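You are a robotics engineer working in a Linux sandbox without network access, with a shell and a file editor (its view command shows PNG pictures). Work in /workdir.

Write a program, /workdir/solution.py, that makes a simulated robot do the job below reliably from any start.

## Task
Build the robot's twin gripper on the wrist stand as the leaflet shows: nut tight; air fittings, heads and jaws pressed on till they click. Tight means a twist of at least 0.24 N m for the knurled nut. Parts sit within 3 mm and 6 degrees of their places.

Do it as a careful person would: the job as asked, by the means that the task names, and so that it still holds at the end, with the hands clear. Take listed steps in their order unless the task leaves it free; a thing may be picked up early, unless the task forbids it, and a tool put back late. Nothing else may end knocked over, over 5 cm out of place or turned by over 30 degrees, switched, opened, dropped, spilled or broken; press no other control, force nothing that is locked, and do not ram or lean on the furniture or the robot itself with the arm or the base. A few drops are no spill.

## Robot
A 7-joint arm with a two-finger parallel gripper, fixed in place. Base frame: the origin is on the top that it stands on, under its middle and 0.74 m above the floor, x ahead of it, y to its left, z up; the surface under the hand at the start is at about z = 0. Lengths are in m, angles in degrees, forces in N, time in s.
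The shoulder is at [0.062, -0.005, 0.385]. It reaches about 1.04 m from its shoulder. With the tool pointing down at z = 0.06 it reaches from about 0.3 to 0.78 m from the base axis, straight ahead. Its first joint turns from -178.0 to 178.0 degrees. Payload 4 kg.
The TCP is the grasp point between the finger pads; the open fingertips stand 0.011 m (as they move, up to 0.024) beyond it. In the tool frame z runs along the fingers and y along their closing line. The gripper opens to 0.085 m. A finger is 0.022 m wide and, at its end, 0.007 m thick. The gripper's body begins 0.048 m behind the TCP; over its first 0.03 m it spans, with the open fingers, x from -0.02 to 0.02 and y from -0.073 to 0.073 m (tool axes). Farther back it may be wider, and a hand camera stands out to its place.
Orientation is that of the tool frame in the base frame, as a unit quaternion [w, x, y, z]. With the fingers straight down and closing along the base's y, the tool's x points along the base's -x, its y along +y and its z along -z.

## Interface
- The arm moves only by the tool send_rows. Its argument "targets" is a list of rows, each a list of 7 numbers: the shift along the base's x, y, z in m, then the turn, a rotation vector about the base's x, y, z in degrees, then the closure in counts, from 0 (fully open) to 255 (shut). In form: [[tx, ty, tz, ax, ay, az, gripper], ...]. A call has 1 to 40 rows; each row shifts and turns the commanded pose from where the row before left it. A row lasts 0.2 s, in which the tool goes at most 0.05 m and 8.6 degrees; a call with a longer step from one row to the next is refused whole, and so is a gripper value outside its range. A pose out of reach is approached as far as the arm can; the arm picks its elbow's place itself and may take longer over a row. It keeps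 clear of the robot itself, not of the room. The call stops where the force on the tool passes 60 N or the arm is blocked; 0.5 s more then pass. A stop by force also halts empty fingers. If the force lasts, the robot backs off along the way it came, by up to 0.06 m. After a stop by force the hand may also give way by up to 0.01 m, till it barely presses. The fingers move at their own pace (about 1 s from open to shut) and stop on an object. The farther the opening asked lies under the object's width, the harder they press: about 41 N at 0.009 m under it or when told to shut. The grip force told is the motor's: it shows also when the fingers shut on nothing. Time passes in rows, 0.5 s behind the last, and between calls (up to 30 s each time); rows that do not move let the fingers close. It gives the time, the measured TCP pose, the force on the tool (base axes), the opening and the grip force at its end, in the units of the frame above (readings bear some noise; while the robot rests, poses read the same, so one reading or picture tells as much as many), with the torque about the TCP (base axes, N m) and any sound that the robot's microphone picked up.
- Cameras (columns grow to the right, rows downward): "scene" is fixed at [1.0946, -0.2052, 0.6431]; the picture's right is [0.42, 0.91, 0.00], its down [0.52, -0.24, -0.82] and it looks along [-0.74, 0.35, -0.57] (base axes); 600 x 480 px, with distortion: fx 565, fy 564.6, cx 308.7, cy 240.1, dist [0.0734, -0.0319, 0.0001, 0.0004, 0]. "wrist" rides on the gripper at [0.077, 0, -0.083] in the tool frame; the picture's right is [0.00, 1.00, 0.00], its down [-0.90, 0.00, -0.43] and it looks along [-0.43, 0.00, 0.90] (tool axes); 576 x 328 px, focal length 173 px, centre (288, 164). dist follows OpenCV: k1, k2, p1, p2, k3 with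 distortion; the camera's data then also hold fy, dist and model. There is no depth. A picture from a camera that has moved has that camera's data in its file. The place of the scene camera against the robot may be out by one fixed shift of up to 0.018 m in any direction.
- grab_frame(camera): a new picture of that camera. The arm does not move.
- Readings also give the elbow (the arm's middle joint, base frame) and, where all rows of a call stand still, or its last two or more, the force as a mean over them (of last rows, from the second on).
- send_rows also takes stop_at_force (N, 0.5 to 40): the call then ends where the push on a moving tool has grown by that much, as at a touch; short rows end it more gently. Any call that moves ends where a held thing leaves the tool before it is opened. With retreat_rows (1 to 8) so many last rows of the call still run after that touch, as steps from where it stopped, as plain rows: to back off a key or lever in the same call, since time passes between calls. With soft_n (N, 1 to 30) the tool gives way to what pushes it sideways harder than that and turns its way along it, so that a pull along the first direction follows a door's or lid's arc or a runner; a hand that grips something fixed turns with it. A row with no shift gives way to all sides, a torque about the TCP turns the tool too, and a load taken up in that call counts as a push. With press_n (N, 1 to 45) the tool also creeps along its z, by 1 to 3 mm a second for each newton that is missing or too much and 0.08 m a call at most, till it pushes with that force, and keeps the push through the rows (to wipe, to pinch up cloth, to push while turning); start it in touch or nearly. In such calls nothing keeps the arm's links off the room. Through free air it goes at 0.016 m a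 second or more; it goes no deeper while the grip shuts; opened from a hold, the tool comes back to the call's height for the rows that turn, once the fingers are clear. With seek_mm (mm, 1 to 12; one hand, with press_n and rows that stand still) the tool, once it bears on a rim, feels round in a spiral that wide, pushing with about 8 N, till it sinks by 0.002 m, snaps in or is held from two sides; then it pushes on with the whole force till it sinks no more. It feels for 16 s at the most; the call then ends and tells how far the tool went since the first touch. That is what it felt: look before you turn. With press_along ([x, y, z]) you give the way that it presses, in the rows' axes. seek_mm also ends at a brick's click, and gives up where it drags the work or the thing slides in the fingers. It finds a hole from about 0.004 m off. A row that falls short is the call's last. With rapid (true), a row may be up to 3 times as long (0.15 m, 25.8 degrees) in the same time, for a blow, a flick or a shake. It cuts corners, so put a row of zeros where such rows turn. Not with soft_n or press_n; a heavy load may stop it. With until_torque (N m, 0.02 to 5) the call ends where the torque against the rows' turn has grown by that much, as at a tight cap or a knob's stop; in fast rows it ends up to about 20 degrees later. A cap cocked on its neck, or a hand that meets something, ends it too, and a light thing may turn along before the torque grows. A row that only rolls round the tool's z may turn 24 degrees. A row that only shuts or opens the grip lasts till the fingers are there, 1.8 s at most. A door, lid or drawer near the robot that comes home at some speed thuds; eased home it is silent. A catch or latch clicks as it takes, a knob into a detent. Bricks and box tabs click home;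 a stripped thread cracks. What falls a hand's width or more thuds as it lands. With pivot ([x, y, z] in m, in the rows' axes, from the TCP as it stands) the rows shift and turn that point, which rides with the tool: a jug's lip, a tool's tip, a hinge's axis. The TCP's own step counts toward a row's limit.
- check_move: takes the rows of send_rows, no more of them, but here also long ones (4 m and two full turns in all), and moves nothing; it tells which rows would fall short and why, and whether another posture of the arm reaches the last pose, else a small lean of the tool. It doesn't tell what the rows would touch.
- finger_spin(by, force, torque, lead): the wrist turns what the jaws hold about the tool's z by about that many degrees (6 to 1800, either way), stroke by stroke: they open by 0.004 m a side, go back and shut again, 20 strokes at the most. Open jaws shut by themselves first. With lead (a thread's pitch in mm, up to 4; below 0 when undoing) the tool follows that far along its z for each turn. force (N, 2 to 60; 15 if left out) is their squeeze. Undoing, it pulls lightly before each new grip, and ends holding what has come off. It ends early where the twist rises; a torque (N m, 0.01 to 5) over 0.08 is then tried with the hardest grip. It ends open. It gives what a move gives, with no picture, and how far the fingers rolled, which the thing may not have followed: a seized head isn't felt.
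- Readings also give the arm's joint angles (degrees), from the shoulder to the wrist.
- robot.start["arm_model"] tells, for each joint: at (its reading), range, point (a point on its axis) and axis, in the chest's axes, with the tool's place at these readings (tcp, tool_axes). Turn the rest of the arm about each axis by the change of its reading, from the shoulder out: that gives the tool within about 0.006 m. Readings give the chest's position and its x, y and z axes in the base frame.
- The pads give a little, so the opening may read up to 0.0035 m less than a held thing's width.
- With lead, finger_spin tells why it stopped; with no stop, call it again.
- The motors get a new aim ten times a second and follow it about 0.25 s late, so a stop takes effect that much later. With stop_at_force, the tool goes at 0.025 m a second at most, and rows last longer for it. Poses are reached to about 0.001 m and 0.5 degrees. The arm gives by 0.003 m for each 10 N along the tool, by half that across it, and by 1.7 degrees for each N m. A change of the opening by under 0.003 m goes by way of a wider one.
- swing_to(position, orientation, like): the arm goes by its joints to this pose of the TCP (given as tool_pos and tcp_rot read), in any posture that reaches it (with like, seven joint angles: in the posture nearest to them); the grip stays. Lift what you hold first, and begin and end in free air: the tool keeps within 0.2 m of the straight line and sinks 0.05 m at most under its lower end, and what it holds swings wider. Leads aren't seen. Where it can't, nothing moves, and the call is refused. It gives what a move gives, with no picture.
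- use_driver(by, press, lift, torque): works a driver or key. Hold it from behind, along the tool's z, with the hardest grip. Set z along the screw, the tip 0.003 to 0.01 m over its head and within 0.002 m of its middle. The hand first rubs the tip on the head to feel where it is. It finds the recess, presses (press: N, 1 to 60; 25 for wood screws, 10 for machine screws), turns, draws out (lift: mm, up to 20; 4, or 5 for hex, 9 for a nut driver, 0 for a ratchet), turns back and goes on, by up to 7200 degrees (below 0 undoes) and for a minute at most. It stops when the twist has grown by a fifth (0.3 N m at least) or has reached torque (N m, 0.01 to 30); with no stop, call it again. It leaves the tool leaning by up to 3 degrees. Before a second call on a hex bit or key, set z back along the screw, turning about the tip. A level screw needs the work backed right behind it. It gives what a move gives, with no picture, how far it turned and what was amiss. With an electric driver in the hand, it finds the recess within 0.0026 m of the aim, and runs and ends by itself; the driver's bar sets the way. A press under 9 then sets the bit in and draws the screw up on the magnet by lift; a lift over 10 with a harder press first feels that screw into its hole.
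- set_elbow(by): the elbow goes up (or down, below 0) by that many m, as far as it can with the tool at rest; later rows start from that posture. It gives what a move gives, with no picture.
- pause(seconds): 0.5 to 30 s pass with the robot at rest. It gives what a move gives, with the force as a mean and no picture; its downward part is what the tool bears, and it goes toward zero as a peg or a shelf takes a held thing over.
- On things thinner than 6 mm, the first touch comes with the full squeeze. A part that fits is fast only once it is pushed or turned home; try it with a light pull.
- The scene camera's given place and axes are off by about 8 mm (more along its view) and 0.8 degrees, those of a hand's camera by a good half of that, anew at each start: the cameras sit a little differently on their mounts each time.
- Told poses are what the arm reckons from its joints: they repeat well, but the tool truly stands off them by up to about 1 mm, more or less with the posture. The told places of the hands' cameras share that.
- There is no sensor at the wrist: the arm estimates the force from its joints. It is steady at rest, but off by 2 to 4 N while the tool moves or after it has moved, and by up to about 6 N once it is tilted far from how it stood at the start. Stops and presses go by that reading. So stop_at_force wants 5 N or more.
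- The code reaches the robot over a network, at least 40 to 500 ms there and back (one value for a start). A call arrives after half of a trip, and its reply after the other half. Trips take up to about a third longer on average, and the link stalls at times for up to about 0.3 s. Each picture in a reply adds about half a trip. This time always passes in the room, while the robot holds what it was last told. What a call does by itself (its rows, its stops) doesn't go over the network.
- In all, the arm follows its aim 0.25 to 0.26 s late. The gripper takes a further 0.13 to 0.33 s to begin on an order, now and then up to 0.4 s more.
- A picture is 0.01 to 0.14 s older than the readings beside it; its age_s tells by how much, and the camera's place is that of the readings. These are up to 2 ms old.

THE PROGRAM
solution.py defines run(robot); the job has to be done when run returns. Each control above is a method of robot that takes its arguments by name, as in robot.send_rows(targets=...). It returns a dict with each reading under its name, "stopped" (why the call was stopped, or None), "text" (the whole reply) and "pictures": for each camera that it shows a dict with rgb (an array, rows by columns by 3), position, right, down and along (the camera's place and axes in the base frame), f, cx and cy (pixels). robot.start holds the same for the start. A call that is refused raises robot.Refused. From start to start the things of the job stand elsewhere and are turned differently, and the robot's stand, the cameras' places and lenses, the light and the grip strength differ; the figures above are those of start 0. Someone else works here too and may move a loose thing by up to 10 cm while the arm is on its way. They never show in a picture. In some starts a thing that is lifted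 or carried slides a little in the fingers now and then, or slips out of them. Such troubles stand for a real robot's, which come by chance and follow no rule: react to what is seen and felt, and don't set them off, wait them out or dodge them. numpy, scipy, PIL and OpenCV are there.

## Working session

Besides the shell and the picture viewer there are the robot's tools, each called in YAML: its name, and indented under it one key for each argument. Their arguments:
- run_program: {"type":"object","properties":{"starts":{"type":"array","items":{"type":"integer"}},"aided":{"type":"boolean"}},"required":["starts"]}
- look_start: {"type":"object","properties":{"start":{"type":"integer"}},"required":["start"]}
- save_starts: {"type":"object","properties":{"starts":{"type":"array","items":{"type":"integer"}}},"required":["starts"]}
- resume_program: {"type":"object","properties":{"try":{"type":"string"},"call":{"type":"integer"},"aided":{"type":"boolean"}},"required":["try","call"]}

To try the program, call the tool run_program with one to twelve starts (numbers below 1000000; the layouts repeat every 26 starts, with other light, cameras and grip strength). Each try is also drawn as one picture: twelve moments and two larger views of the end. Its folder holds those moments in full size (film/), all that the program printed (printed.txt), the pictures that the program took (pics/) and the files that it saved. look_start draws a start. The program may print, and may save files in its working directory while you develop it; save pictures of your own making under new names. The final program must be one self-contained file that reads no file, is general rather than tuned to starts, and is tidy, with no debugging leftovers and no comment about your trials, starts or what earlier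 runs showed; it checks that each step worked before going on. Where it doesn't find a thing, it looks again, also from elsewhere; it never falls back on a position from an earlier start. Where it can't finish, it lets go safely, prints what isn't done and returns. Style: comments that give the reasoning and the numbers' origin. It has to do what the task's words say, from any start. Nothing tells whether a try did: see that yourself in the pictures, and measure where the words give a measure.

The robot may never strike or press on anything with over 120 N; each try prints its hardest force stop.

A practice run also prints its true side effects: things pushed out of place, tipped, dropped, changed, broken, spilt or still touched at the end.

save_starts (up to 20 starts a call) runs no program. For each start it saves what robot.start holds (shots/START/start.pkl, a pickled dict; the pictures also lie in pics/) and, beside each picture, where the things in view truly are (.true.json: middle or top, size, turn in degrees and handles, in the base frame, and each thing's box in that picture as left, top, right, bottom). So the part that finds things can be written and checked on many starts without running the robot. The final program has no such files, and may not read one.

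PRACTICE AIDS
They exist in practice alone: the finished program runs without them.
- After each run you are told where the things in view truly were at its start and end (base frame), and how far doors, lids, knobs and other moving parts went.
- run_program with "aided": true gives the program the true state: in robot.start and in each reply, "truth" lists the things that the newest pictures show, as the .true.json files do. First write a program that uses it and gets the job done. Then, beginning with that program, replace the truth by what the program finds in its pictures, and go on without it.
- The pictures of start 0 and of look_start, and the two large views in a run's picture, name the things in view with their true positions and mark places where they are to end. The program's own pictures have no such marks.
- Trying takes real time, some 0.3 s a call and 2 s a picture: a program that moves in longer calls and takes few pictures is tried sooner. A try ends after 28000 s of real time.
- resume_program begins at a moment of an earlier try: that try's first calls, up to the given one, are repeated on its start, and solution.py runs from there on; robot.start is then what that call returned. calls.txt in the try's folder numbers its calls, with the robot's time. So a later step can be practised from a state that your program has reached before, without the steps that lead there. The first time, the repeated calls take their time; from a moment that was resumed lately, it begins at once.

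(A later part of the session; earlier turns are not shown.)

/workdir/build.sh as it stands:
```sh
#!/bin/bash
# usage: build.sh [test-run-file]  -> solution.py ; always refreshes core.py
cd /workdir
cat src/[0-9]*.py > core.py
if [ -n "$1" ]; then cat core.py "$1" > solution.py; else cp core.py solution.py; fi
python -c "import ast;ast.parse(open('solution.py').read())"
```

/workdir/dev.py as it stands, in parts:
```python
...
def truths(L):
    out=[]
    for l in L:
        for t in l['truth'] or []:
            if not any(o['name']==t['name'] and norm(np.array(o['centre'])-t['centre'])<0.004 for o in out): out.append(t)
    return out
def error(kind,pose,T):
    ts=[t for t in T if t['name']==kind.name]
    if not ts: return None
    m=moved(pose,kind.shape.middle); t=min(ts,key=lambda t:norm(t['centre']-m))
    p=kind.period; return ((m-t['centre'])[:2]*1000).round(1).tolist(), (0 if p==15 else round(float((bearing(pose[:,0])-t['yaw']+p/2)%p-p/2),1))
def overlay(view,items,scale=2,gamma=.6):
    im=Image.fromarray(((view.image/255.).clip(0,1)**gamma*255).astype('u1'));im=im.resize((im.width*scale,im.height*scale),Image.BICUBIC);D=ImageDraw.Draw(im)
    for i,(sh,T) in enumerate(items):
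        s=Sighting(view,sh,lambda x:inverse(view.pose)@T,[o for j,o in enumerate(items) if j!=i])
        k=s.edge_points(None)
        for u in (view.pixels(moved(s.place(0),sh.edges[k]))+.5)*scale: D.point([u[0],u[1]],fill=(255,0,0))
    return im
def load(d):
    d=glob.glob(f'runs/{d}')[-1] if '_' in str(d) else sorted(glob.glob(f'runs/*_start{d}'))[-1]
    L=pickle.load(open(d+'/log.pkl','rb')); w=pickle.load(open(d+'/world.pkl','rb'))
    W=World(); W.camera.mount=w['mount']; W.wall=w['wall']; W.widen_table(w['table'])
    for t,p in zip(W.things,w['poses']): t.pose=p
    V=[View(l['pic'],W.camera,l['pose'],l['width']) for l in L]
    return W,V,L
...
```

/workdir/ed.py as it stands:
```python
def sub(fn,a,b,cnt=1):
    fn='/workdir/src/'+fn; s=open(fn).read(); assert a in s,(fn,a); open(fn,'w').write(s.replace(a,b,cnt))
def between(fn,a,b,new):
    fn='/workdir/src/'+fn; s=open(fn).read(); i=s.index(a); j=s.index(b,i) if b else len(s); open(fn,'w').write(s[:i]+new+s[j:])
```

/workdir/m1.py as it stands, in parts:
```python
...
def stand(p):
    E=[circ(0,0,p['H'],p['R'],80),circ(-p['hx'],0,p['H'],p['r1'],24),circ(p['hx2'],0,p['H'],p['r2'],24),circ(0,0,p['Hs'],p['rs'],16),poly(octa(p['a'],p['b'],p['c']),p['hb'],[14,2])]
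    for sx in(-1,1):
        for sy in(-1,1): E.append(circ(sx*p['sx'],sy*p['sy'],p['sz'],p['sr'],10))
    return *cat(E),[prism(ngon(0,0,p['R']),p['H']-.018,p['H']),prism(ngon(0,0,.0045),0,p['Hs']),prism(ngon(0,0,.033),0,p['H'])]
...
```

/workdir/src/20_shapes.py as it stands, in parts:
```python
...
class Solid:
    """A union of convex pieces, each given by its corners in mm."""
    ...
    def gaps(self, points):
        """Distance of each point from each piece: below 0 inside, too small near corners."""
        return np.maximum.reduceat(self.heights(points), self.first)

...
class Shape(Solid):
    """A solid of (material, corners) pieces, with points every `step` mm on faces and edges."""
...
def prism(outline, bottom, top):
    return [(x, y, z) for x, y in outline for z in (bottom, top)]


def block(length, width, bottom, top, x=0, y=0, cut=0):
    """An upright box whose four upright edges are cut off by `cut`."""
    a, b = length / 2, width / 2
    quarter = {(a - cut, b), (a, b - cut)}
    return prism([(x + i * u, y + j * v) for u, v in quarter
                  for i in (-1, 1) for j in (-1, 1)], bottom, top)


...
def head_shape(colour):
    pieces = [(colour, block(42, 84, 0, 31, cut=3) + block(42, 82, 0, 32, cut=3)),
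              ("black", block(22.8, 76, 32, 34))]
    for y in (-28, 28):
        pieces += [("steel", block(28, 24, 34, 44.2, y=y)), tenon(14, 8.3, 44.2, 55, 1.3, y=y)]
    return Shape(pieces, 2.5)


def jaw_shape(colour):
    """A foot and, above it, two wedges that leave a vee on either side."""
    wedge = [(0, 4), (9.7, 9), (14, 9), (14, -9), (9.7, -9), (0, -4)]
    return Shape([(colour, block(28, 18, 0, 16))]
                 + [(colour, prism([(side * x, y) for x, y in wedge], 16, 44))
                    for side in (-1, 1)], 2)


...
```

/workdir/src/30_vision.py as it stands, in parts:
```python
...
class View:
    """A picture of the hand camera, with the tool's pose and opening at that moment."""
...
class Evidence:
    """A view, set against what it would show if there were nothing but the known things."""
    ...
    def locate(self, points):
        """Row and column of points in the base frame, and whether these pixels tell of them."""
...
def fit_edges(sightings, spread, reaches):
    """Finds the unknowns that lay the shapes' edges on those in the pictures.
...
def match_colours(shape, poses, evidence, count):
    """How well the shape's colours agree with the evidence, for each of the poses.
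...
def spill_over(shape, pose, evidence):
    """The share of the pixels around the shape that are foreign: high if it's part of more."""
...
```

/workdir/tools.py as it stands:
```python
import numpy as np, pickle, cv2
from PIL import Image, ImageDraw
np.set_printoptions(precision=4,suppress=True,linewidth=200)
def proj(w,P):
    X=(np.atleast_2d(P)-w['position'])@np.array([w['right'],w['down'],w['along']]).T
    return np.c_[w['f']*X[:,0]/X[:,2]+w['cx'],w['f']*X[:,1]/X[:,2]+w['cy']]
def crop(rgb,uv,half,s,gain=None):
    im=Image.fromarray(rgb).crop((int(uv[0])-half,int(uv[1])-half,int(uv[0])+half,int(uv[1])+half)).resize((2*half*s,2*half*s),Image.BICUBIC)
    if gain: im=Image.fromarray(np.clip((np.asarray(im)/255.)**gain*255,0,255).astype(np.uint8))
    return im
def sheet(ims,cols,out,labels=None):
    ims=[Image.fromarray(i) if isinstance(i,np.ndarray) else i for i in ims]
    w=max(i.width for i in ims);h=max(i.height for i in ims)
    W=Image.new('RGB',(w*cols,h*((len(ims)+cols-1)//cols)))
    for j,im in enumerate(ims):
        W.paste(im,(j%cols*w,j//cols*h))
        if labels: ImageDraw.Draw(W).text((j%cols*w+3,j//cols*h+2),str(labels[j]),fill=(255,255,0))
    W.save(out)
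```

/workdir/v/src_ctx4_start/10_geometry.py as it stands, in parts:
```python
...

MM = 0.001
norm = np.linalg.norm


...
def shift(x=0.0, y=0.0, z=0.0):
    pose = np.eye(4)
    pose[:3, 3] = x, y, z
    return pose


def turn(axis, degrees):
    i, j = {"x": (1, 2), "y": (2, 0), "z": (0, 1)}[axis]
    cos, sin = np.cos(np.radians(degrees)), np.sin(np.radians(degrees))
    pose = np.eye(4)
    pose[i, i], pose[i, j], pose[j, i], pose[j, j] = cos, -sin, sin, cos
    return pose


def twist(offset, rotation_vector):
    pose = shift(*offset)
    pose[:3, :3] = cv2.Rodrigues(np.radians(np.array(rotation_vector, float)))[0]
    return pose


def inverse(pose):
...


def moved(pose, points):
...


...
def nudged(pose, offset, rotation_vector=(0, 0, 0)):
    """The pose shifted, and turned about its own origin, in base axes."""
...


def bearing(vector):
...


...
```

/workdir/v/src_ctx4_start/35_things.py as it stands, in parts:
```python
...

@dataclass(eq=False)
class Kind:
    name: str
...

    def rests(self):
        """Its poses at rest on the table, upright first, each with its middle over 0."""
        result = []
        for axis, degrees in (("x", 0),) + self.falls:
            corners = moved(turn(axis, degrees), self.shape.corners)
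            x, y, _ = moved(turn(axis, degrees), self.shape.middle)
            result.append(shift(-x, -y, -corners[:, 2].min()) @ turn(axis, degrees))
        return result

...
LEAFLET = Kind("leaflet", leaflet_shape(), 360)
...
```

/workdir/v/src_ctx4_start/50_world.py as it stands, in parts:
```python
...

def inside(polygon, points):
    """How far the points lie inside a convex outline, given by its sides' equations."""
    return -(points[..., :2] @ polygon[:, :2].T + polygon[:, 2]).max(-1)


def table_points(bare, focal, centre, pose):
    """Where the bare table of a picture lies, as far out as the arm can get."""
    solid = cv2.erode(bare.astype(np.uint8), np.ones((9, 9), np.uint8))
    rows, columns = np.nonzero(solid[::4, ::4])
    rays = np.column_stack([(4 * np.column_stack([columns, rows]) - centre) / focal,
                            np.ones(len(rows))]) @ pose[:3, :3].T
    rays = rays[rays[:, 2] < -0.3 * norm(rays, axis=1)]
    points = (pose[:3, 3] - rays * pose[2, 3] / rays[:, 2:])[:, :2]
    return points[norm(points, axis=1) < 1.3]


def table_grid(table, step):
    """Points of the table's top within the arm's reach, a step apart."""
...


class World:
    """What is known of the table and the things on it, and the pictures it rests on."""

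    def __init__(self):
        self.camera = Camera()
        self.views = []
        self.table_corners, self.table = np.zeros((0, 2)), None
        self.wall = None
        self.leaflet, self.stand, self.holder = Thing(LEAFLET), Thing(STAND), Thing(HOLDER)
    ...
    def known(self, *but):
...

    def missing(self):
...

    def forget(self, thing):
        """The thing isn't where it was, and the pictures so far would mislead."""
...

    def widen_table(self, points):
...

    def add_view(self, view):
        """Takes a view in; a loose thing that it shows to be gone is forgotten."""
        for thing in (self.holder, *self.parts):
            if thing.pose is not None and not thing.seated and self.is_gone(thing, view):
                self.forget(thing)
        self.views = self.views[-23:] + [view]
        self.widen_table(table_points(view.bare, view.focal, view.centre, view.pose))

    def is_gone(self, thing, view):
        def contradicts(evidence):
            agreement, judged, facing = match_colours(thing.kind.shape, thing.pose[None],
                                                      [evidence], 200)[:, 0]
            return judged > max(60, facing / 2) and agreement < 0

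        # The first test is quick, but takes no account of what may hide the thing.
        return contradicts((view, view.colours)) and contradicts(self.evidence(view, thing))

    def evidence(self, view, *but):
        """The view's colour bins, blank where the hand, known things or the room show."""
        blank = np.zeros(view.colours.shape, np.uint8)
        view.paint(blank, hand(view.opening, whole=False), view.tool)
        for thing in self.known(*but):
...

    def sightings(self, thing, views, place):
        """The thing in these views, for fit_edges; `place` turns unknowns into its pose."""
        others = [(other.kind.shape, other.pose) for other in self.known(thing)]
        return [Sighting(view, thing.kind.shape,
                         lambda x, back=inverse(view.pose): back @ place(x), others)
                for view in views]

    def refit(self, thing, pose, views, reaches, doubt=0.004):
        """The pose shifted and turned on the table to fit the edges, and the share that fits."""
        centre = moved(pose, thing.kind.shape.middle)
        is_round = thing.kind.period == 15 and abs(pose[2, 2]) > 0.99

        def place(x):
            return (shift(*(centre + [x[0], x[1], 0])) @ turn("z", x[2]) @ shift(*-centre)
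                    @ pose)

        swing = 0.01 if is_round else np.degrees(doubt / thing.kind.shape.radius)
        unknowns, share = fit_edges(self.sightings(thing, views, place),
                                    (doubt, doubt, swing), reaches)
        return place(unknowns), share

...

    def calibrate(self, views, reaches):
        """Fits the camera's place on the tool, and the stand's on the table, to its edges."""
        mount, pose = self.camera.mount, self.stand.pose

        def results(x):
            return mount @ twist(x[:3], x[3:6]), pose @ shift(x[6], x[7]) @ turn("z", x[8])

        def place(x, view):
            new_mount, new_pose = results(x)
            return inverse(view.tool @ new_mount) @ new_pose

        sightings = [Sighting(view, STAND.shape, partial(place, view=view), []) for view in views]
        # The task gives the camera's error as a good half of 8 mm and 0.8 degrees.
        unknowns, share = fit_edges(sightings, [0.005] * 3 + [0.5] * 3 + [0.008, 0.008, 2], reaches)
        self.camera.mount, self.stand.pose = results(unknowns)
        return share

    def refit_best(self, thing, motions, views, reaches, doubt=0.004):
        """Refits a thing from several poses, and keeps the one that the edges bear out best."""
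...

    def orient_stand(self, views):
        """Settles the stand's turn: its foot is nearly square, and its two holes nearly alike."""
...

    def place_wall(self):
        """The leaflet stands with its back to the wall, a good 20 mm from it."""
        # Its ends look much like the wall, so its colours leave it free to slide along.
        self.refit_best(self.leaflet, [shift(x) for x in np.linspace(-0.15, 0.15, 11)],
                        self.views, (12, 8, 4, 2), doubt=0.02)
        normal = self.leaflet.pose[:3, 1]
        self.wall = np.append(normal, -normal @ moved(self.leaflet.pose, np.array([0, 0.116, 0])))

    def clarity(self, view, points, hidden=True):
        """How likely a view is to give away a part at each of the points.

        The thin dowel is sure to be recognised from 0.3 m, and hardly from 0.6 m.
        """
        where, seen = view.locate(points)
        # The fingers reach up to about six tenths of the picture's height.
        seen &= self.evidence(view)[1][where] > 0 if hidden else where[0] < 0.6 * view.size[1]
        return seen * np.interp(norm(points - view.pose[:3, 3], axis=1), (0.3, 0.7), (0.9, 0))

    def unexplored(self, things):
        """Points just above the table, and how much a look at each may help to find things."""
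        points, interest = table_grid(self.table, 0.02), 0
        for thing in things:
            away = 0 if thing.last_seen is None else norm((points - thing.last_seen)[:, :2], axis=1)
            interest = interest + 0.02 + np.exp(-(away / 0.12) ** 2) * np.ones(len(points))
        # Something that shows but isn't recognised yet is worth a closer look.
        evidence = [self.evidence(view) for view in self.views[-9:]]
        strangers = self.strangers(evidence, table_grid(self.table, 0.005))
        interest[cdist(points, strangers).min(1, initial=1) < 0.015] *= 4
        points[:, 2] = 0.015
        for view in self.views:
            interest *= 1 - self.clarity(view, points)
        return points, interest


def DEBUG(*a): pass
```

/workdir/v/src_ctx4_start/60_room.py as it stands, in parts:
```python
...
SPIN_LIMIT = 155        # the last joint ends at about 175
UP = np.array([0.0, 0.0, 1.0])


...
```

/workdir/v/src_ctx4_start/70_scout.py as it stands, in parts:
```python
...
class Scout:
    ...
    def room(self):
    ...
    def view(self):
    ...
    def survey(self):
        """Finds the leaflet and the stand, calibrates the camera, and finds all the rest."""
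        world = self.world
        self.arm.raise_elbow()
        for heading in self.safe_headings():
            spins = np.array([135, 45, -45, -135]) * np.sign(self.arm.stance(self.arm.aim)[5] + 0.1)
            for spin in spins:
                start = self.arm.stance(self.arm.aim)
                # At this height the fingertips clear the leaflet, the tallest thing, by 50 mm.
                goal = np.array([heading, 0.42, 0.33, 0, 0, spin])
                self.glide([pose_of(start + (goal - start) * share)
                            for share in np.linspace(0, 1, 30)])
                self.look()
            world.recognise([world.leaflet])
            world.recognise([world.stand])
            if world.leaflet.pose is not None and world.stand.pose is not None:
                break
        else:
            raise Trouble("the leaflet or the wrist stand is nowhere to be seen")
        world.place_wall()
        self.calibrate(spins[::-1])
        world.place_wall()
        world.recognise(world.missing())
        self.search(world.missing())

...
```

```bash
cd /workdir; python - <<'E'
from ed import *
between('50_world.py','class World:','class World:','''def grid_cells(points, size):
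    """Row and column of points in a map of the table with cells of this size."""
    index = np.clip(np.rint((points[..., :2] + MAP_RANGE) / size), 0, 2 * MAP_RANGE / size - 1)
    return tuple(np.moveaxis(index.astype(int), -1, 0))


def ground_map(things, ceiling):
    """How high these things stand, in cells of 2 mm, without what begins above a ceiling."""
    heights = np.zeros((round(MAP_RANGE / MM),) * 2, np.float32)
    pieces = [moved(thing.pose, hull.points) for thing in things for hull in thing.kind.shape.hulls]
    for corners in sorted(pieces, key=lambda corners: corners[:, 2].max()):
        if corners[:, 2].min() < ceiling:
            outline = np.int32(np.column_stack(grid_cells(corners, 2 * MM)[::-1]))
            cv2.fillConvexPoly(heights, cv2.convexHull(outline), corners[:, 2].max())
    return heights


def strangers(evidence, points):
    """Those of the points just above which the pictures show something not yet known."""
    found = np.zeros(len(points), bool)
    # Of a dowel only the top differs from the table, so two heights are tried.
    for height in (0.010, 0.031):
        raised, votes, total = points + [0, 0, height], 0, 1e-9
        for one in evidence:
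            where, seen = one.locate(raised)
            weight = seen / ((raised - one.view.pose[:3, 3]) ** 2).sum(1) ** 2
            votes, total = votes + weight * one.foreign[where], total + weight
        found |= votes / total > 0.55
    return points[found]


def guesses(kind, attitudes, seeds, evidence, ground=None):
    """Poses of a kind over the seeds, one for each place, in the order that its colours suit.

    It is tried at any yaw in each of the attitudes: on the table, or else let down onto a
    map of the ground, and then free to tip as well.
    """
    shape, free = kind.shape, float(ground is not None)
    sizes = np.sort(np.ptp(shape.corners, axis=0))
    step = np.clip(sizes[1] / 4, 0.003, 0.025)
    swing = np.clip(np.degrees(step / sizes[2]) * 3, 18 * free, 30)
    seeds = seeds[np.unique(np.rint(seeds[:, :2] / step), axis=0, return_index=True)[1]]

    def ranked(poses, count, keep):
        scores = np.concatenate([match_colours(shape, batch, evidence, count)[0]
                                 for batch in np.array_split(poses, len(poses) // 2000 + 1)])
        return poses[np.argsort(-scores)[:np.clip((scores > 5).sum(), 1, keep)]]

    def spread(attitude):
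        period = kind.period if abs(attitude[2, 2]) > 0.99 else 360
        for yaw in np.arange(0, period, swing):
            poses = np.tile(turn("z", yaw) @ attitude, (len(seeds), 1, 1))
            poses[:, :2, 3] += seeds[:, :2]
            if free:
                points = moved(turn("z", yaw) @ attitude, shape.skin[::len(shape.skin) // 100])
                under = ground[grid_cells(points + seeds[:, None], 2 * MM)]
                poses[:, 2, 3] += np.maximum((under - points[:, 2]).max(1), 0)
            yield poses

    poses = ranked(np.vstack([ranked(np.vstack(list(spread(attitude))), 60, 3000 // len(attitudes))
                              for attitude in attitudes]), 150, 3000)
    # Each guess is bettered by trying small motions at random, on a shrinking scale.
    motions = np.random.default_rng(0).normal(size=(60, 6)) * [1, 1, free, free, free, 1]
    motions[0] = 0
    while len(poses):
        best = poses[0]
        for scale in (0.5, 0.4, 0.3, 0.2, 0.1):
            middle = moved(best, shape.middle)
            trials = [twist(middle + motion[:3] * step, motion[3:] * swing) @ shift(*-middle) @ best
                      for motion in motions * scale]
            best = ranked(np.array(trials), 300, 1)[0]
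        yield best
        apart = norm(((poses - poses[0]) @ np.append(shape.middle, 1))[:, :3], axis=1)
        unlike = np.abs(poses[:, :3, 2] @ poses[0, :3, 2]) < 0.8
        poses = poses[(apart > max(shape.radius, 0.03)) | (unlike & bool(free))]


''')
sub('50_world.py','def inside(polygon','MAP_RANGE = 1.3         # maps of the table go this far from the robot\n\n\ndef inside(polygon')
sub('50_world.py','norm(points, axis=1) < 1.3]','norm(points, axis=1) < MAP_RANGE]')
between('50_world.py','    def add_view','    def sightings','''    def add_view(self, view):
        """Takes a view in; a loose thing that it shows to be gone is forgotten."""
        self.widen_table(table_points(view.bare, view.focal, view.centre, view.pose))

        def contradicts(evidence):
            agreement, judged, facing = match_colours(thing.kind.shape, thing.pose[None],
                                                      [evidence], 200)[:, 0]
            return judged > max(60, facing / 2) and agreement < 0

        # The first test is quick, but takes no account of what may hide the thing.
        rough = self.evidence(view, *self.things)
        for thing in (self.holder, *self.parts):
            if (thing.pose is not None and not thing.seated and contradicts(rough)
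                    and contradicts(self.evidence(view, thing))):
                self.forget(thing)
        self.views = self.views[-23:] + [view]

    def evidence(self, view, *but):
        return Evidence(view, Solid([prism(self.table_corners / MM, -1, 0)]), self.known(*but))

''')
between('50_world.py','    def refit(','    def calibrate','''    def refit(self, thing, pose, views, reaches, doubt=0.004, free=False):
        """The pose moved to fit the edges, and the share that fits. Unless free, it stays level."""
        middle = moved(pose, thing.kind.shape.middle)
        swing = np.degrees(doubt / thing.kind.shape.radius)
        spread = np.repeat([doubt, swing], 3)
        axes = np.eye(6) if free else np.eye(6)[[0, 1, 5]]

        def place(x):
            return twist(middle + x @ axes[:, :3], x @ axes[:, 3:]) @ shift(*-middle) @ pose

        unknowns, share = fit_edges(self.sightings(thing, views, place), axes @ spread, reaches)
        return place(unknowns), share

    def recognise(self, things, fallen=False):
        """Looks for these things on the table in the pictures at hand, upright unless fallen."""
        seeds, found = table_grid(self.table, 0.003), {}
        while wanted := {thing.kind: thing for thing in things if thing.pose is None}:
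            evidence = [self.evidence(view) for view in self.views[-9:]]
            seeds = strangers(evidence, seeds)
            if not len(seeds):
                return
            # Guesses are kept from round to round, but all are made anew before giving up.
            if not any(score > 0 for score, _ in found.values()):
                found = {}
            for kind in wanted.keys() - found.keys():
                poses = [pose for rest in kind.rests()[:None if fallen else 1]
                         for pose in itertools.islice(guesses(kind, [rest], seeds, evidence), 3)]
                if fallen:
                    poses += [pose @ kind.end_for_end for pose in poses if abs(pose[2, 2]) < 0.5]
                found[kind] = self.best_of(wanted[kind], poses, evidence)
            # What explains the most pixels goes first: a small shape can hide in a big thing.
            best = wanted[max(found, key=lambda kind: found[kind][0])]
            score, pose = found.pop(best.kind)
            if score <= 0:
                return
            best.pose = pose
            found = {kind: (score, pose) for kind, (score, pose) in found.items()
                     if norm(moved(pose, kind.shape.middle) - best.middle)
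                     > kind.shape.radius + best.kind.shape.radius + 0.02}

    def recognise_tumbled(self, part):
        """Looks for a part that has fallen, perhaps onto or against other things, or its seat."""
        kind, part.pose = part.kind, None
        self.recognise([part], fallen=True)
        flat, part.pose = part.pose, None
        views = sorted(self.views, key=lambda view: norm(view.pose[:3, 3] - part.last_seen))[:5]
        evidence = [self.evidence(view) for view in views]
        poses = [nudged(self.stand.pose @ part.seat, UP * height * MM)
                 for height in range(0, kind.lead_in + 1, 5)]
        things = self.known(self.things[0], self.leaflet)
        # It may lie beneath the stand's disc and the bar, which begin 42 mm up, or on top.
        for ceiling, lowest in ((0.04, 0), (1, 0.04)):
            ground = ground_map(things, ceiling)
            seeds = table_grid(self.table, 0.003)
            seeds[:, 2] = ground[grid_cells(seeds, 2 * MM)]
            away = cv2.distanceTransform(np.uint8(ground <= lowest), cv2.DIST_L2, 3) * 2 * MM
            seeds = strangers(evidence, seeds[(away[grid_cells(seeds, 2 * MM)] < kind.shape.radius)
                                              & (norm(seeds - part.last_seen, axis=1) < 0.3)])
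            if len(seeds):
                poses += itertools.islice(guesses(kind, kind.attitudes(), seeds, evidence, ground), 6)
        if not kind.reversible:
            poses += [pose @ kind.end_for_end for pose in poses]
        score, pose = self.best_of(part, poses, evidence, free=True)
        # A pose that is free to tip always fits a little better.
        if flat is not None and self.best_of(part, [flat], evidence)[0] > 0.85 * score:
            part.pose = flat
        elif score > 0:
            part.pose = pose

    def best_of(self, thing, poses, evidence, free=False):
        """Fits guesses to the edges. Returns the best one's score, 0 if none holds, and pose."""
        return max((self.judge(thing, pose, evidence, free) for pose in poses),
                   key=lambda verdict: verdict[0])

    def judge(self, thing, pose, evidence, free):
        shape = thing.kind.shape
        sums = np.array([match_colours(shape, pose[None], [one], 300)[:, 0] for one in evidence])
        if sums[:, 0].sum() < max(0.1 * sums[:, 1].sum(), 5):
            return 0, pose
        best = [evidence[i] for i in np.argsort(-sums[:, 1])[:4 if free else 2] if sums[i, 1] > 0]
        pose, share = self.refit(thing, pose, [one.view for one in best],
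                                 (6, 4, 3, 2, 1.5) if free else (4, 2.5, 1.5), free=free)
        agreement, judged, _ = match_colours(shape, pose[None], evidence, 600)[:, 0]
        in_sight = (sums[:, 1] / sums[:, 2]).max()
        spill = spill_over(shape, pose, best)
        DEBUG(thing, pose, agreement, judged, share, in_sight, spill, self.overlap(thing, pose))
        # Right guesses meet over 0.7 of their edges and wrong ones about half. The two biggest
        # things are found before the camera is calibrated, when it is a few pixels off.
        if thing in (self.leaflet, self.stand):
            good = agreement > max(0.5 * judged, 2500) and share > 0.25 and spill < 0.4
        else:
            good = (agreement > max(0.25 * judged, 15) and share - spill / 2 > 0.6
                    and in_sight > 0.25 and self.overlap(thing, pose) < 3 * MM)
        return agreement * share * good, pose

    def overlap(self, thing, pose):
        """How deep a thing would be in the table or in others; over its seat it has room."""
        shape = thing.kind.shape
        points = moved(pose, shape.skin[::3])
        if thing.seat is not None and norm((pose - self.stand.pose @ thing.seat)[:2, 3]) < 0.005:
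            return 0
        return -min([points[:, 2].min()]
                    + [other.kind.shape.gaps(moved(inverse(other.pose), points)).min()
                       for other in self.known(thing, self.things[0], self.leaflet)
                       if norm(other.middle - points[0]) < other.kind.shape.radius + 2 * shape.radius])

    def confirm(self, part, view):
        """Fits a part anew in a close view; failing that, looks for it all over the view."""
        if part.pose is not None:
            rough = self.refit(part, part.pose, [view], (7, 4))[0]
            score, pose = self.best_of(part, [part.pose, rough], [self.evidence(view, part)])
            if score > 0:
                part.pose = pose
                return
            self.forget(part)
            self.views = [view]
        self.recognise([part])

''')
between('50_world.py','    def clarity','    def unexplored','''    def clarity(self, view, points, hidden=True):
        """How likely a view is to give away a part at each of the points.

        The thin dowel is sure to be recognised from 0.3 m, and hardly from 0.6 m.
        """
        if hidden:
            seen = self.evidence(view).locate(points)[1]
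        else:
            # The fingers reach up to about six tenths of the picture's height.
            pixels = view.pixels(moved(inverse(view.pose), points))
            seen = ((pixels > 0) & (pixels < view.size * (1, 0.6))).all(1)
        return seen * np.interp(norm(points - view.pose[:3, 3], axis=1), (0.3, 0.7), (0.9, 0))

''')
sub('50_world.py','''        strangers = self.strangers(evidence, table_grid(self.table, 0.005))
        interest[cdist(points, strangers).min(1, initial=1) < 0.015] *= 4''','''        unknown = strangers(evidence, table_grid(self.table, 0.005))
        interest[cdist(points, unknown).min(1, initial=1) < 0.015] *= 4''')
sub('60_room.py','''UP = np.array([0.0, 0.0, 1.0])
''','')
sub('10_geometry.py','MM = 0.001\n','MM = 0.001\nUP = np.array([0.0, 0.0, 1.0])\n')
between('35_things.py','    def rests(self)','@dataclass(eq=False)\nclass Thing','''    def lying(self, attitude):
        """Its pose when turned so and touching the table, with its middle over 0."""
        x, y, _ = moved(attitude, self.shape.middle)
        return shift(-x, -y, -moved(attitude, self.shape.corners)[:, 2].min()) @ attitude

    def rests(self):
        """The ways it can rest on the table, upright first."""
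        return [self.lying(turn(axis, degrees)) for axis, degrees in (("x", 0),) + self.falls]

    def attitudes(self):
        """All the ways it can be tipped, some 20 degrees apart."""
        result = []
        for tilt in range(0, 91 if self.reversible else 181, 18):
            count = np.ceil(np.sin(np.radians(tilt)) * self.period / 22.5 + 0.01)
            result += [self.lying(turn("y", tilt) @ turn("z", roll))
                       for roll in np.arange(count) * self.period / count]
        return result

    @property
    def end_for_end(self):
        return shift(z=2 * self.shape.middle[2]) @ turn("y", 180)

    def twins(self, reversed_too=False):
        """The motions that map it onto itself."""
        turns = [turn("z", degrees) for degrees in range(0, 360, self.period)]
        if reversed_too and self.reversible:
            turns += [self.end_for_end @ one for one in turns]
        return turns


''')
sub('20_shapes.py','''              ("black", block(22.8, 76, 32, 34))]''','''              ("black", block(22.8, 76, 32, 34)), ("hole", block(17, 29, -0.1, 0.1))]''')
sub('20_shapes.py','''    return Shape([(colour, block(28, 18, 0, 16))]''','''    return Shape([(colour, block(28, 18, 0, 16)), ("hole", block(15, 9, -0.1, 0.1))]''')
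E
./build.sh; cat > t3.py <<'E'
from dev import *
import sys
for n in sys.argv[1:]:
    t0=time.process_time()
    W0,V,L=load(n); L=L[:next((i for i,l in enumerate(L) if l['width']<.08),len(L))]
    T=truths(L); W=World(); V=[View(l['pic'],W.camera,l['pose'],l['width']) for l in L]
    zs=[round(v.tool[2,3],2) for v in V]; k=next(i for i,z in enumerate(zs) if z<.3)
    for v in V[:k]: W.add_view(v)
    W.recognise([W.leaflet]); W.recognise([W.stand])
    if W.leaflet.pose is None or W.stand.pose is None: print(n,'no leaflet/stand'); continue
    W.place_wall(); W.calibrate(W.views,(8,6,4,3,2))
    for v in V[k:k+4]: W.add_view(v)
    W.calibrate(W.views,(6,4,3,2)); W.orient_stand(V[k:k+4]); sh=W.calibrate(W.views,(3,2,1.5,1.5))
    W.place_wall()
    W.recognise(W.missing()); m0=len(W.missing())
    for v in V[k+4:]:
        b=W.missing(); W.add_view(v); [print('  forgot',t.kind.name,t.last_seen,V.index(v)) for t in W.missing() if t not in b]; W.recognise(W.missing())
    E=[(t.kind.name,error(t.kind,t.pose,T)) for t in W.known()]; E=[e for e in E if e[1]]
    print(n,k,round(sh,2),'stand',(W.stand.pose[:2,3]*1000).round(1),round(bearing(W.stand.pose[:,0]),1),m0,[t.kind.name for t in W.missing()],'med',np.median([norm(e[1][0]) for e in E]).round(1),[e for e in E if norm(e[1][0])>6 or abs(e[1][1])>6],round(time.process_time()-t0),'s')
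E
export OMP_NUM_THREADS=1; (python t3.py 130 131 132 133 134 135 136 016_start144 016_start145 > v/o1 2>&1 & python t3.py 137 138 139 140 141 142 143 016_start146 016_start147 > v/o2 2>&1; wait); cat v/o1 v/o2
```

```text
130 no leaflet/stand
131 4 0.88 stand [500.6 244.9] -0.0 2 [] med 0.9 [] 23 s
132 4 0.84 stand [299.9 245.3] 0.3 1 ['thick dowel'] med 1.2 [('thin dowel', ([132.1, -213.8], 0))] 24 s
133 no leaflet/stand
134 8 0.78 stand [ 456.4 -109.7] -45.0 2 [] med 0.7 [] 29 s
135 4 0.87 stand [399.8 245.4] -0.5 0 [] med 1.7 [] 17 s
136 no leaflet/stand
016_start144 4 0.87 stand [386.  321.6] -135.1 0 [] med 0.9 [] 20 s
016_start145 4 0.85 stand [399.2 244.2] -0.0 0 [] med 1.3 [] 21 s
137 no leaflet/stand
138 4 0.82 stand [399.8 245.5] -0.6 0 [] med 1.9 [] 17 s
139 4 0.81 stand [314.4 462.8] -135.0 1 [] med 0.8 [] 19 s
140 no leaflet/stand
141 4 0.85 stand [351.2 195.6] 0.1 2 [] med 2.2 [('white vee jaw', ([5.6, 3.4], -1.3))] 20 s
142 4 0.82 stand [500.   44.9] -0.4 1 ['black vee jaw'] med 1.6 [] 17 s
143 4 0.87 stand [349.7 244.9] -0.1 0 [] med 0.7 [] 20 s
016_start146 no leaflet/stand
016_start147 4 0.81 stand [ 145.  -399.8] -90.0 4 ['thick dowel'] med 0.6 [('black vee jaw', ([0.1, -0.5], -6.3))] 34 s
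```

```bash
cd /workdir; export OMP_NUM_THREADS=1; cat > t6.py <<'E'
from dev import *
import sys
core.DEBUG=lambda *a: print('  ',a[0].kind.name,a[1][:2,3].round(3),round(bearing(a[1][:,0])),np.round(a[2:],3))
for n in sys.argv[1:]:
    W0,V,L=load(n); W=World(); V=[View(l['pic'],W.camera,l['pose'],l['width']) for l in L]
    print(n,W0.leaflet.pose[:2,3],round(bearing(W0.leaflet.pose[:,0])),W0.stand.pose[:2,3],round(bearing(W0.stand.pose[:,0])))
    for v in V[:4]: W.add_view(v)
    W.recognise([W.leaflet]); W.recognise([W.stand])
E
python t6.py 130 133 136 137 140 016_start146
```

```text
130 [0.4399 0.4858] 2 [0.4499 0.1951] 0
   leaflet [0.472 0.508] 20 [32936.146 38728.708     0.198     0.515     0.54     -0.   ]
   leaflet [0.243 0.567] -29 [11945.136 14567.523     0.269     0.29      0.71     -0.   ]
   wrist stand [0.45  0.193] 1 [13077.611 13543.016     0.552     1.        0.       -0.   ]
   wrist stand [0.372 0.44 ] 4 [7351.813 8592.94     0.292    1.       0.73    -0.   ]
   wrist stand [0.459 0.443] 1 [6509.947 7748.542    0.321    1.       0.736   -0.   ]
133 [0.3489 0.1539] 3 [ 0.3998 -0.1548] 0
   leaflet [0.492 0.177] 59 [ -950.458 22747.196     0.154     0.374     0.322    -0.   ]
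   wrist stand [ 0.392 -0.159] 2 [ 9770.314 13296.714     0.416     1.        0.141    -0.   ]
   wrist stand [0.493 0.1  ] 20 [3748.615 7184.901    0.321    0.929    0.305   -0.   ]
   wrist stand [0.444 0.115] 6 [3497.187 4603.876    0.365    0.719    0.54    -0.   ]
136 [0.6159 0.1538] -47 [ 0.4567 -0.1095] -45
   leaflet [0.674 0.105] 6 [14409.817 45055.268     0.211     0.602     0.469    -0.   ]
   leaflet [0.514 0.31 ] -61 [ 9274.826 14602.601     0.28      0.37      0.5      -0.   ]
   wrist stand [ 0.459 -0.11 ] 136 [12963.191 13613.464     0.595     1.        0.001    -0.   ]
   wrist stand [0.631 0.078] 130 [6193.701 7044.36     0.368    1.       0.774   -0.   ]
   wrist stand [0.677 0.064] 8 [5587.772 6577.437    0.378    1.       0.931   -0.   ]
137 [0.3548 0.5532] 1 [0.3501 0.245 ] 0
   leaflet [0.364 0.543] 2 [36219.697 47081.337     0.22      0.552     0.038    -0.   ]
   leaflet [0.593 0.604] -3 [ 8916.06  13541.843     0.291     0.31      0.923    -0.   ]
   leaflet [0.124 0.609] -21 [ 9975.189 13008.397     0.296     0.298     0.599    -0.   ]
   wrist stand [0.346 0.244] 2 [12133.206 13397.305     0.52      1.        0.008    -0.   ]
   wrist stand [0.372 0.513] 1 [6683.452 7829.893    0.4      1.       0.726   -0.   ]
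   wrist stand [0.31 0.51] 5 [6743.387 8028.323    0.353    1.       0.729   -0.   ]
140 [ 0.4844 -0.0828] -178 [0.5497 0.2056] -179
   leaflet [ 0.389 -0.079] -147 [27552.706 59154.987     0.178     0.656     0.348    -0.   ]
   leaflet [ 0.591 -0.112] 158 [24664.762 35730.519     0.308     0.484     0.606    -0.   ]
   wrist stand [0.551 0.206] 0 [12484.221 12791.558     0.567     1.        0.       -0.   ]
   wrist stand [ 0.488 -0.038] -5 [7911.188 9528.437    0.316    1.       0.744   -0.   ]
   wrist stand [ 0.439 -0.045] 113 [7055.305 8960.117    0.348    1.       0.793   -0.   ]
016_start146 [0.79   0.0899] -132 [0.5272 0.2509] -135
   leaflet [ 0.754 -0.063] -71 [12995.015 20806.112     0.269     0.421     0.469    -0.   ]
   leaflet [0.855 0.181] -131 [10971.554 14452.514     0.429     0.392     0.421    -0.   ]
   wrist stand [0.53  0.253] 48 [10900.601 12521.052     0.374     1.        0.067    -0.   ]
   wrist stand [0.7   0.054] 38 [5331.06  6415.921    0.348    1.       0.779   -0.   ]
   wrist stand [0.686 0.028] 148 [4980.225 6498.507    0.292    1.       0.775   -0.   ]
```

```bash
cd /workdir; export OMP_NUM_THREADS=1; cat > t6.py <<'E'
from dev import *
import sys
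ims=[]
for n in sys.argv[1:]:
    W0,V,L=load(n); W=World(); V=[View(l['pic'],W.camera,l['pose'],l['width']) for l in L]
    for v in V[:4]: W.add_view(v)
    E=[W.evidence(v) for v in V[:4]]
    print(n,match_colours(LEAFLET.shape,W0.leaflet.pose[None],E,600)[:,0].round(),W.refit(W.leaflet,W0.leaflet.pose,V[:4],(4,2.5,1.5))[1])
    for e in E:
        im=np.array(overlay(e.view,[(LEAFLET.shape,W0.leaflet.pose)],1)); im[~e.telling]//=2; ims.append(Image.fromarray(im).resize((432,246)))
sheet(ims,4,'v/a.png')
E
python t6.py 130 133 136 137 140 016_start146
```

```text
130 [ 37205.  43676. 111878.] 0.5194029850746269
133 [ 8488. 12527. 97980.] 0.6055776892430279
136 [ 29047.  35372. 102940.] 0.6914285714285714
137 [ 35835.  41492. 112872.] 0.592948717948718
140 [ 43560.  51099. 117069.] 0.7168831168831169
016_start146 [20217. 24864. 89466.] 0.5404395403266665
```

View /workdir/v/a.png

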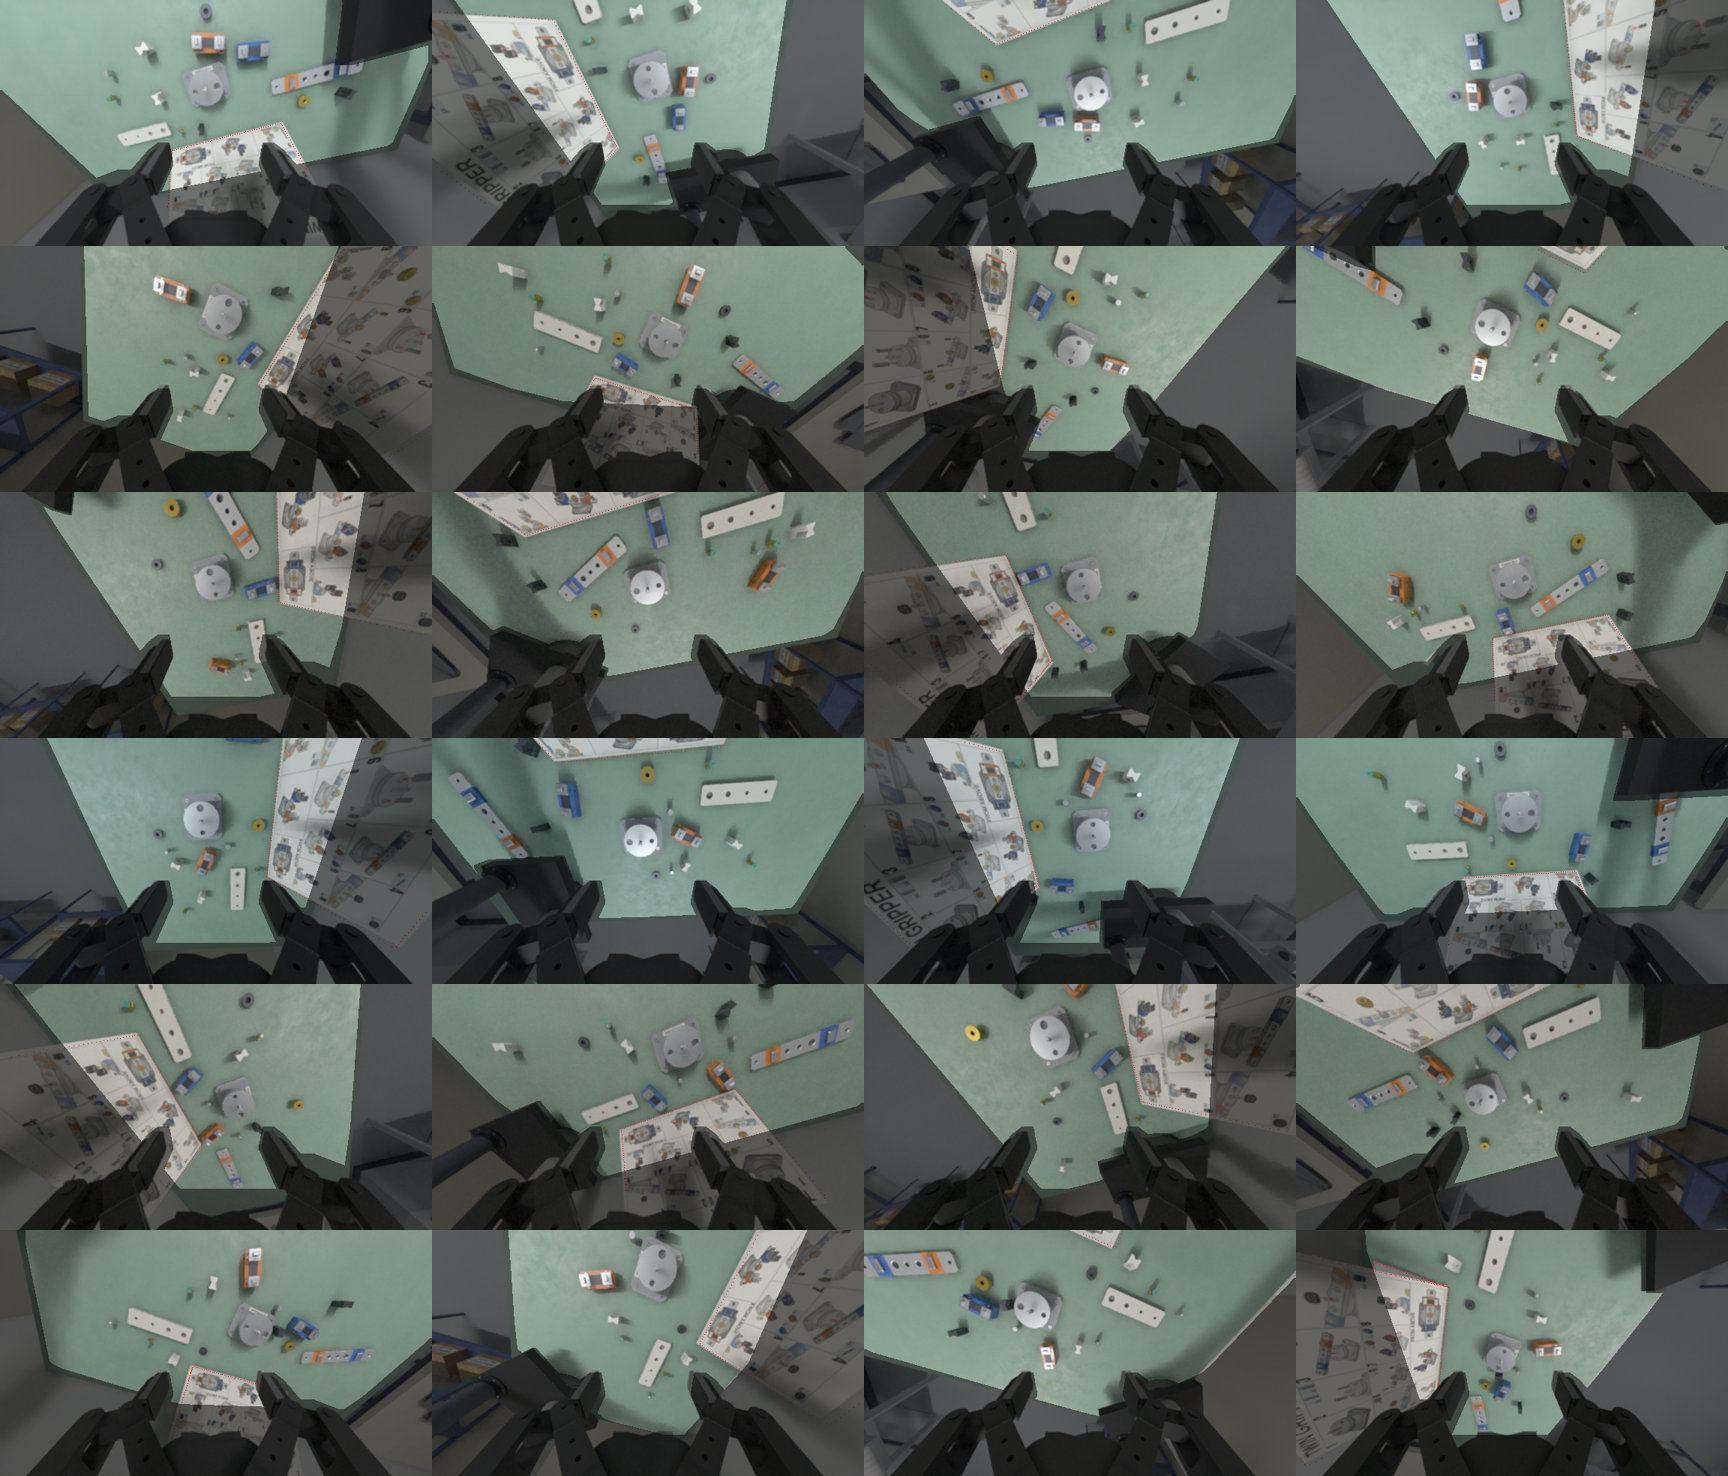

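```bash
cd /workdir; python - <<'E'
from ed import *
sub('50_world.py','def guesses(kind, attitudes, seeds, evidence, ground=None):','def guesses(kind, attitudes, seeds, evidence, ground=None, samples=60):')
sub('50_world.py','''    map of the ground, and then free to tip as well.
''','''    map of the ground, and then free to tip as well. At first only a few samples of its
    surface are compared.
''')
between('50_world.py','    poses = ranked(np.vstack([ranked','        apart = norm(','''    poses = np.vstack([ranked(np.vstack(list(spread(attitude))), samples, 2000 // len(attitudes))
                       for attitude in attitudes])
    poses = ranked(poses, 3 * samples, 2000)
    random = np.random.default_rng(0)
    while len(poses):
        # Each guess is bettered by trying small motions at random, on a shrinking scale.
        best = poses[0]
        for scale in (1, 0.7, 0.5, 0.3, 0.2, 0.1):
            motions = random.normal(0, scale, (50, 6)) * [1, 1, free, free, free, 1]
            middle = moved(best, shape.middle)
            trials = [twist(middle + motion[:3] * step, motion[3:] * swing) @ shift(*-middle) @ best
                      for motion in motions]
            best = ranked(np.array([best] + trials), 5 * samples, 1)[0]
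        yield best
''')
between('50_world.py','    def place_wall','    def clarity','''    def find_leaflet(self):
        """Only its foot shows against the table, so its middle is sought well around that."""
        evidence = [self.evidence(view) for view in self.views[-9:]]
        seeds = strangers(evidence, table_grid(self.table, 0.02))
        around = np.array(list(itertools.product((-0.08, 0, 0.08), (-0.08, 0, 0.08), (0,))))
        if len(seeds):
            poses = guesses(LEAFLET, LEAFLET.rests(), (seeds[:, None] + around).reshape(-1, 3),
                            evidence, samples=200)
            poses = [self.refit(self.leaflet, pose, self.views, (12, 8), doubt=0.02)[0]
                     for pose in itertools.islice(poses, 3)]
            score, pose = self.best_of(self.leaflet, poses, evidence)
            if score > 0:
                self.leaflet.pose = pose
                self.place_wall()

    def place_wall(self):
        """The leaflet stands with its back to the wall, a good 20 mm from it."""
        # Its ends look much like the wall, so its colours leave it free to slide along.
        self.refit_best(self.leaflet, [shift(x) for x in np.linspace(-0.15, 0.15, 11)],
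                        self.views, (12, 8, 4, 2), doubt=0.02)
        normal = self.leaflet.pose[:3, 1]
        self.wall = np.append(normal, -normal @ moved(self.leaflet.pose, np.array([0, 0.116, 0])))

''')
sub('50_world.py','and share > 0.25 and spill < 0.4','and share > 0.15 and spill < 0.4')
sub('70_scout.py','''            world.recognise([world.leaflet])
''','''            world.find_leaflet()
''')
sub('70_scout.py','''        world.place_wall()
        self.calibrate(spins[::-1])''','''        self.calibrate(spins[::-1])''')
sub('50_world.py','''        evidence = [self.evidence(view) for view in self.views[-9:]]
        seeds = strangers(evidence, table_grid(self.table, 0.02))''','''        evidence = [self.evidence(view, self.leaflet) for view in self.views[-9:]]
        seeds = strangers(evidence, table_grid(self.table, 0.02))''')
E
./build.sh; sed -i 's/W.recognise(\[W.leaflet\])/W.find_leaflet()/; s/W.place_wall(); W.calibrate/W.calibrate/' t3.py t6.py; sed -i "s/'med',np/'leaf',((W.leaflet.pose-W0.leaflet.pose)[:2,3]*1000).round(),'med',np/" t3.py
export OMP_NUM_THREADS=1; (python t3.py 130 131 132 133 134 135 136 016_start144 016_start145 > v/o1 2>&1 & python t3.py 137 138 139 140 141 142 143 016_start146 016_start147 > v/o2 2>&1; wait); cat v/o1 v/o2
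```

```text
130 4 0.83 stand [450.  195.1] 0.1 1 [] leaf [-1.  0.] med 0.6 [] 22 s
131 4 0.88 stand [500.6 244.9] -0.0 1 [] leaf [-0.  0.] med 0.9 [] 25 s
132 4 0.84 stand [299.9 245.3] 0.3 1 ['thick dowel'] leaf [0. 0.] med 1.2 [('thin dowel', ([131.7, -213.7], 0))] 26 s
133 8 0.81 stand [ 399.8 -154.8] -0.1 1 ['black vee jaw'] leaf [1. 0.] med 1.0 [('white vee jaw', ([1.4, -3.4], -11.9))] 26 s
134 8 0.78 stand [ 456.4 -109.7] -45.0 1 [] leaf [ 0. -0.] med 0.7 [('white vee jaw', ([-0.1, -1.6], -6.7))] 33 s
135 4 0.87 stand [399.8 245.4] -0.6 1 ['black vee jaw'] leaf [0. 0.] med 2.5 [] 20 s
136 4 0.85 stand [ 456.7 -109.6] -45.2 3 ['thick dowel'] leaf [ 0. -0.] med 0.9 [] 29 s
016_start144 4 0.87 stand [386.  321.6] -135.1 0 [] leaf [ 0. -0.] med 0.9 [] 24 s
016_start145 4 0.85 stand [399.2 244.2] -0.0 0 [] leaf [-1.  0.] med 1.3 [] 24 s
137 4 0.86 stand [350.1 245. ] 0.1 0 [] leaf [0. 0.] med 0.7 [] 21 s
138 4 0.82 stand [399.8 245.5] -0.6 0 [] leaf [0. 0.] med 1.9 [] 20 s
139 4 0.81 stand [314.4 462.8] -135.0 1 [] leaf [-0. -0.] med 0.8 [] 23 s
140 4 0.83 stand [549.7 205.6] -179.4 0 [] leaf [-0. -0.] med 2.1 [('black vee jaw', ([0.1, -4.0], 52.6))] 20 s
141 4 0.85 stand [351.2 195.6] 0.1 1 [] leaf [ 0. -0.] med 2.2 [('white vee jaw', ([5.5, 3.4], -1.2))] 23 s
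142 4 0.82 stand [500.   44.9] -0.4 1 ['black vee jaw'] leaf [-1.  0.] med 1.6 [] 21 s
143 4 0.87 stand [349.7 244.9] -0.1 0 [] leaf [ 0. -0.] med 0.7 [] 23 s
016_start146 4 0.78 stand [527.2 250.9] -135.0 1 ['thin dowel'] leaf [ 0. -0.] med 0.7 [] 21 s
016_start147 4 0.81 stand [ 145.1 -399.8] -90.0 5 ['thick dowel', 'black vee jaw'] leaf [ 0. -0.] med 0.6 [] 40 s
```

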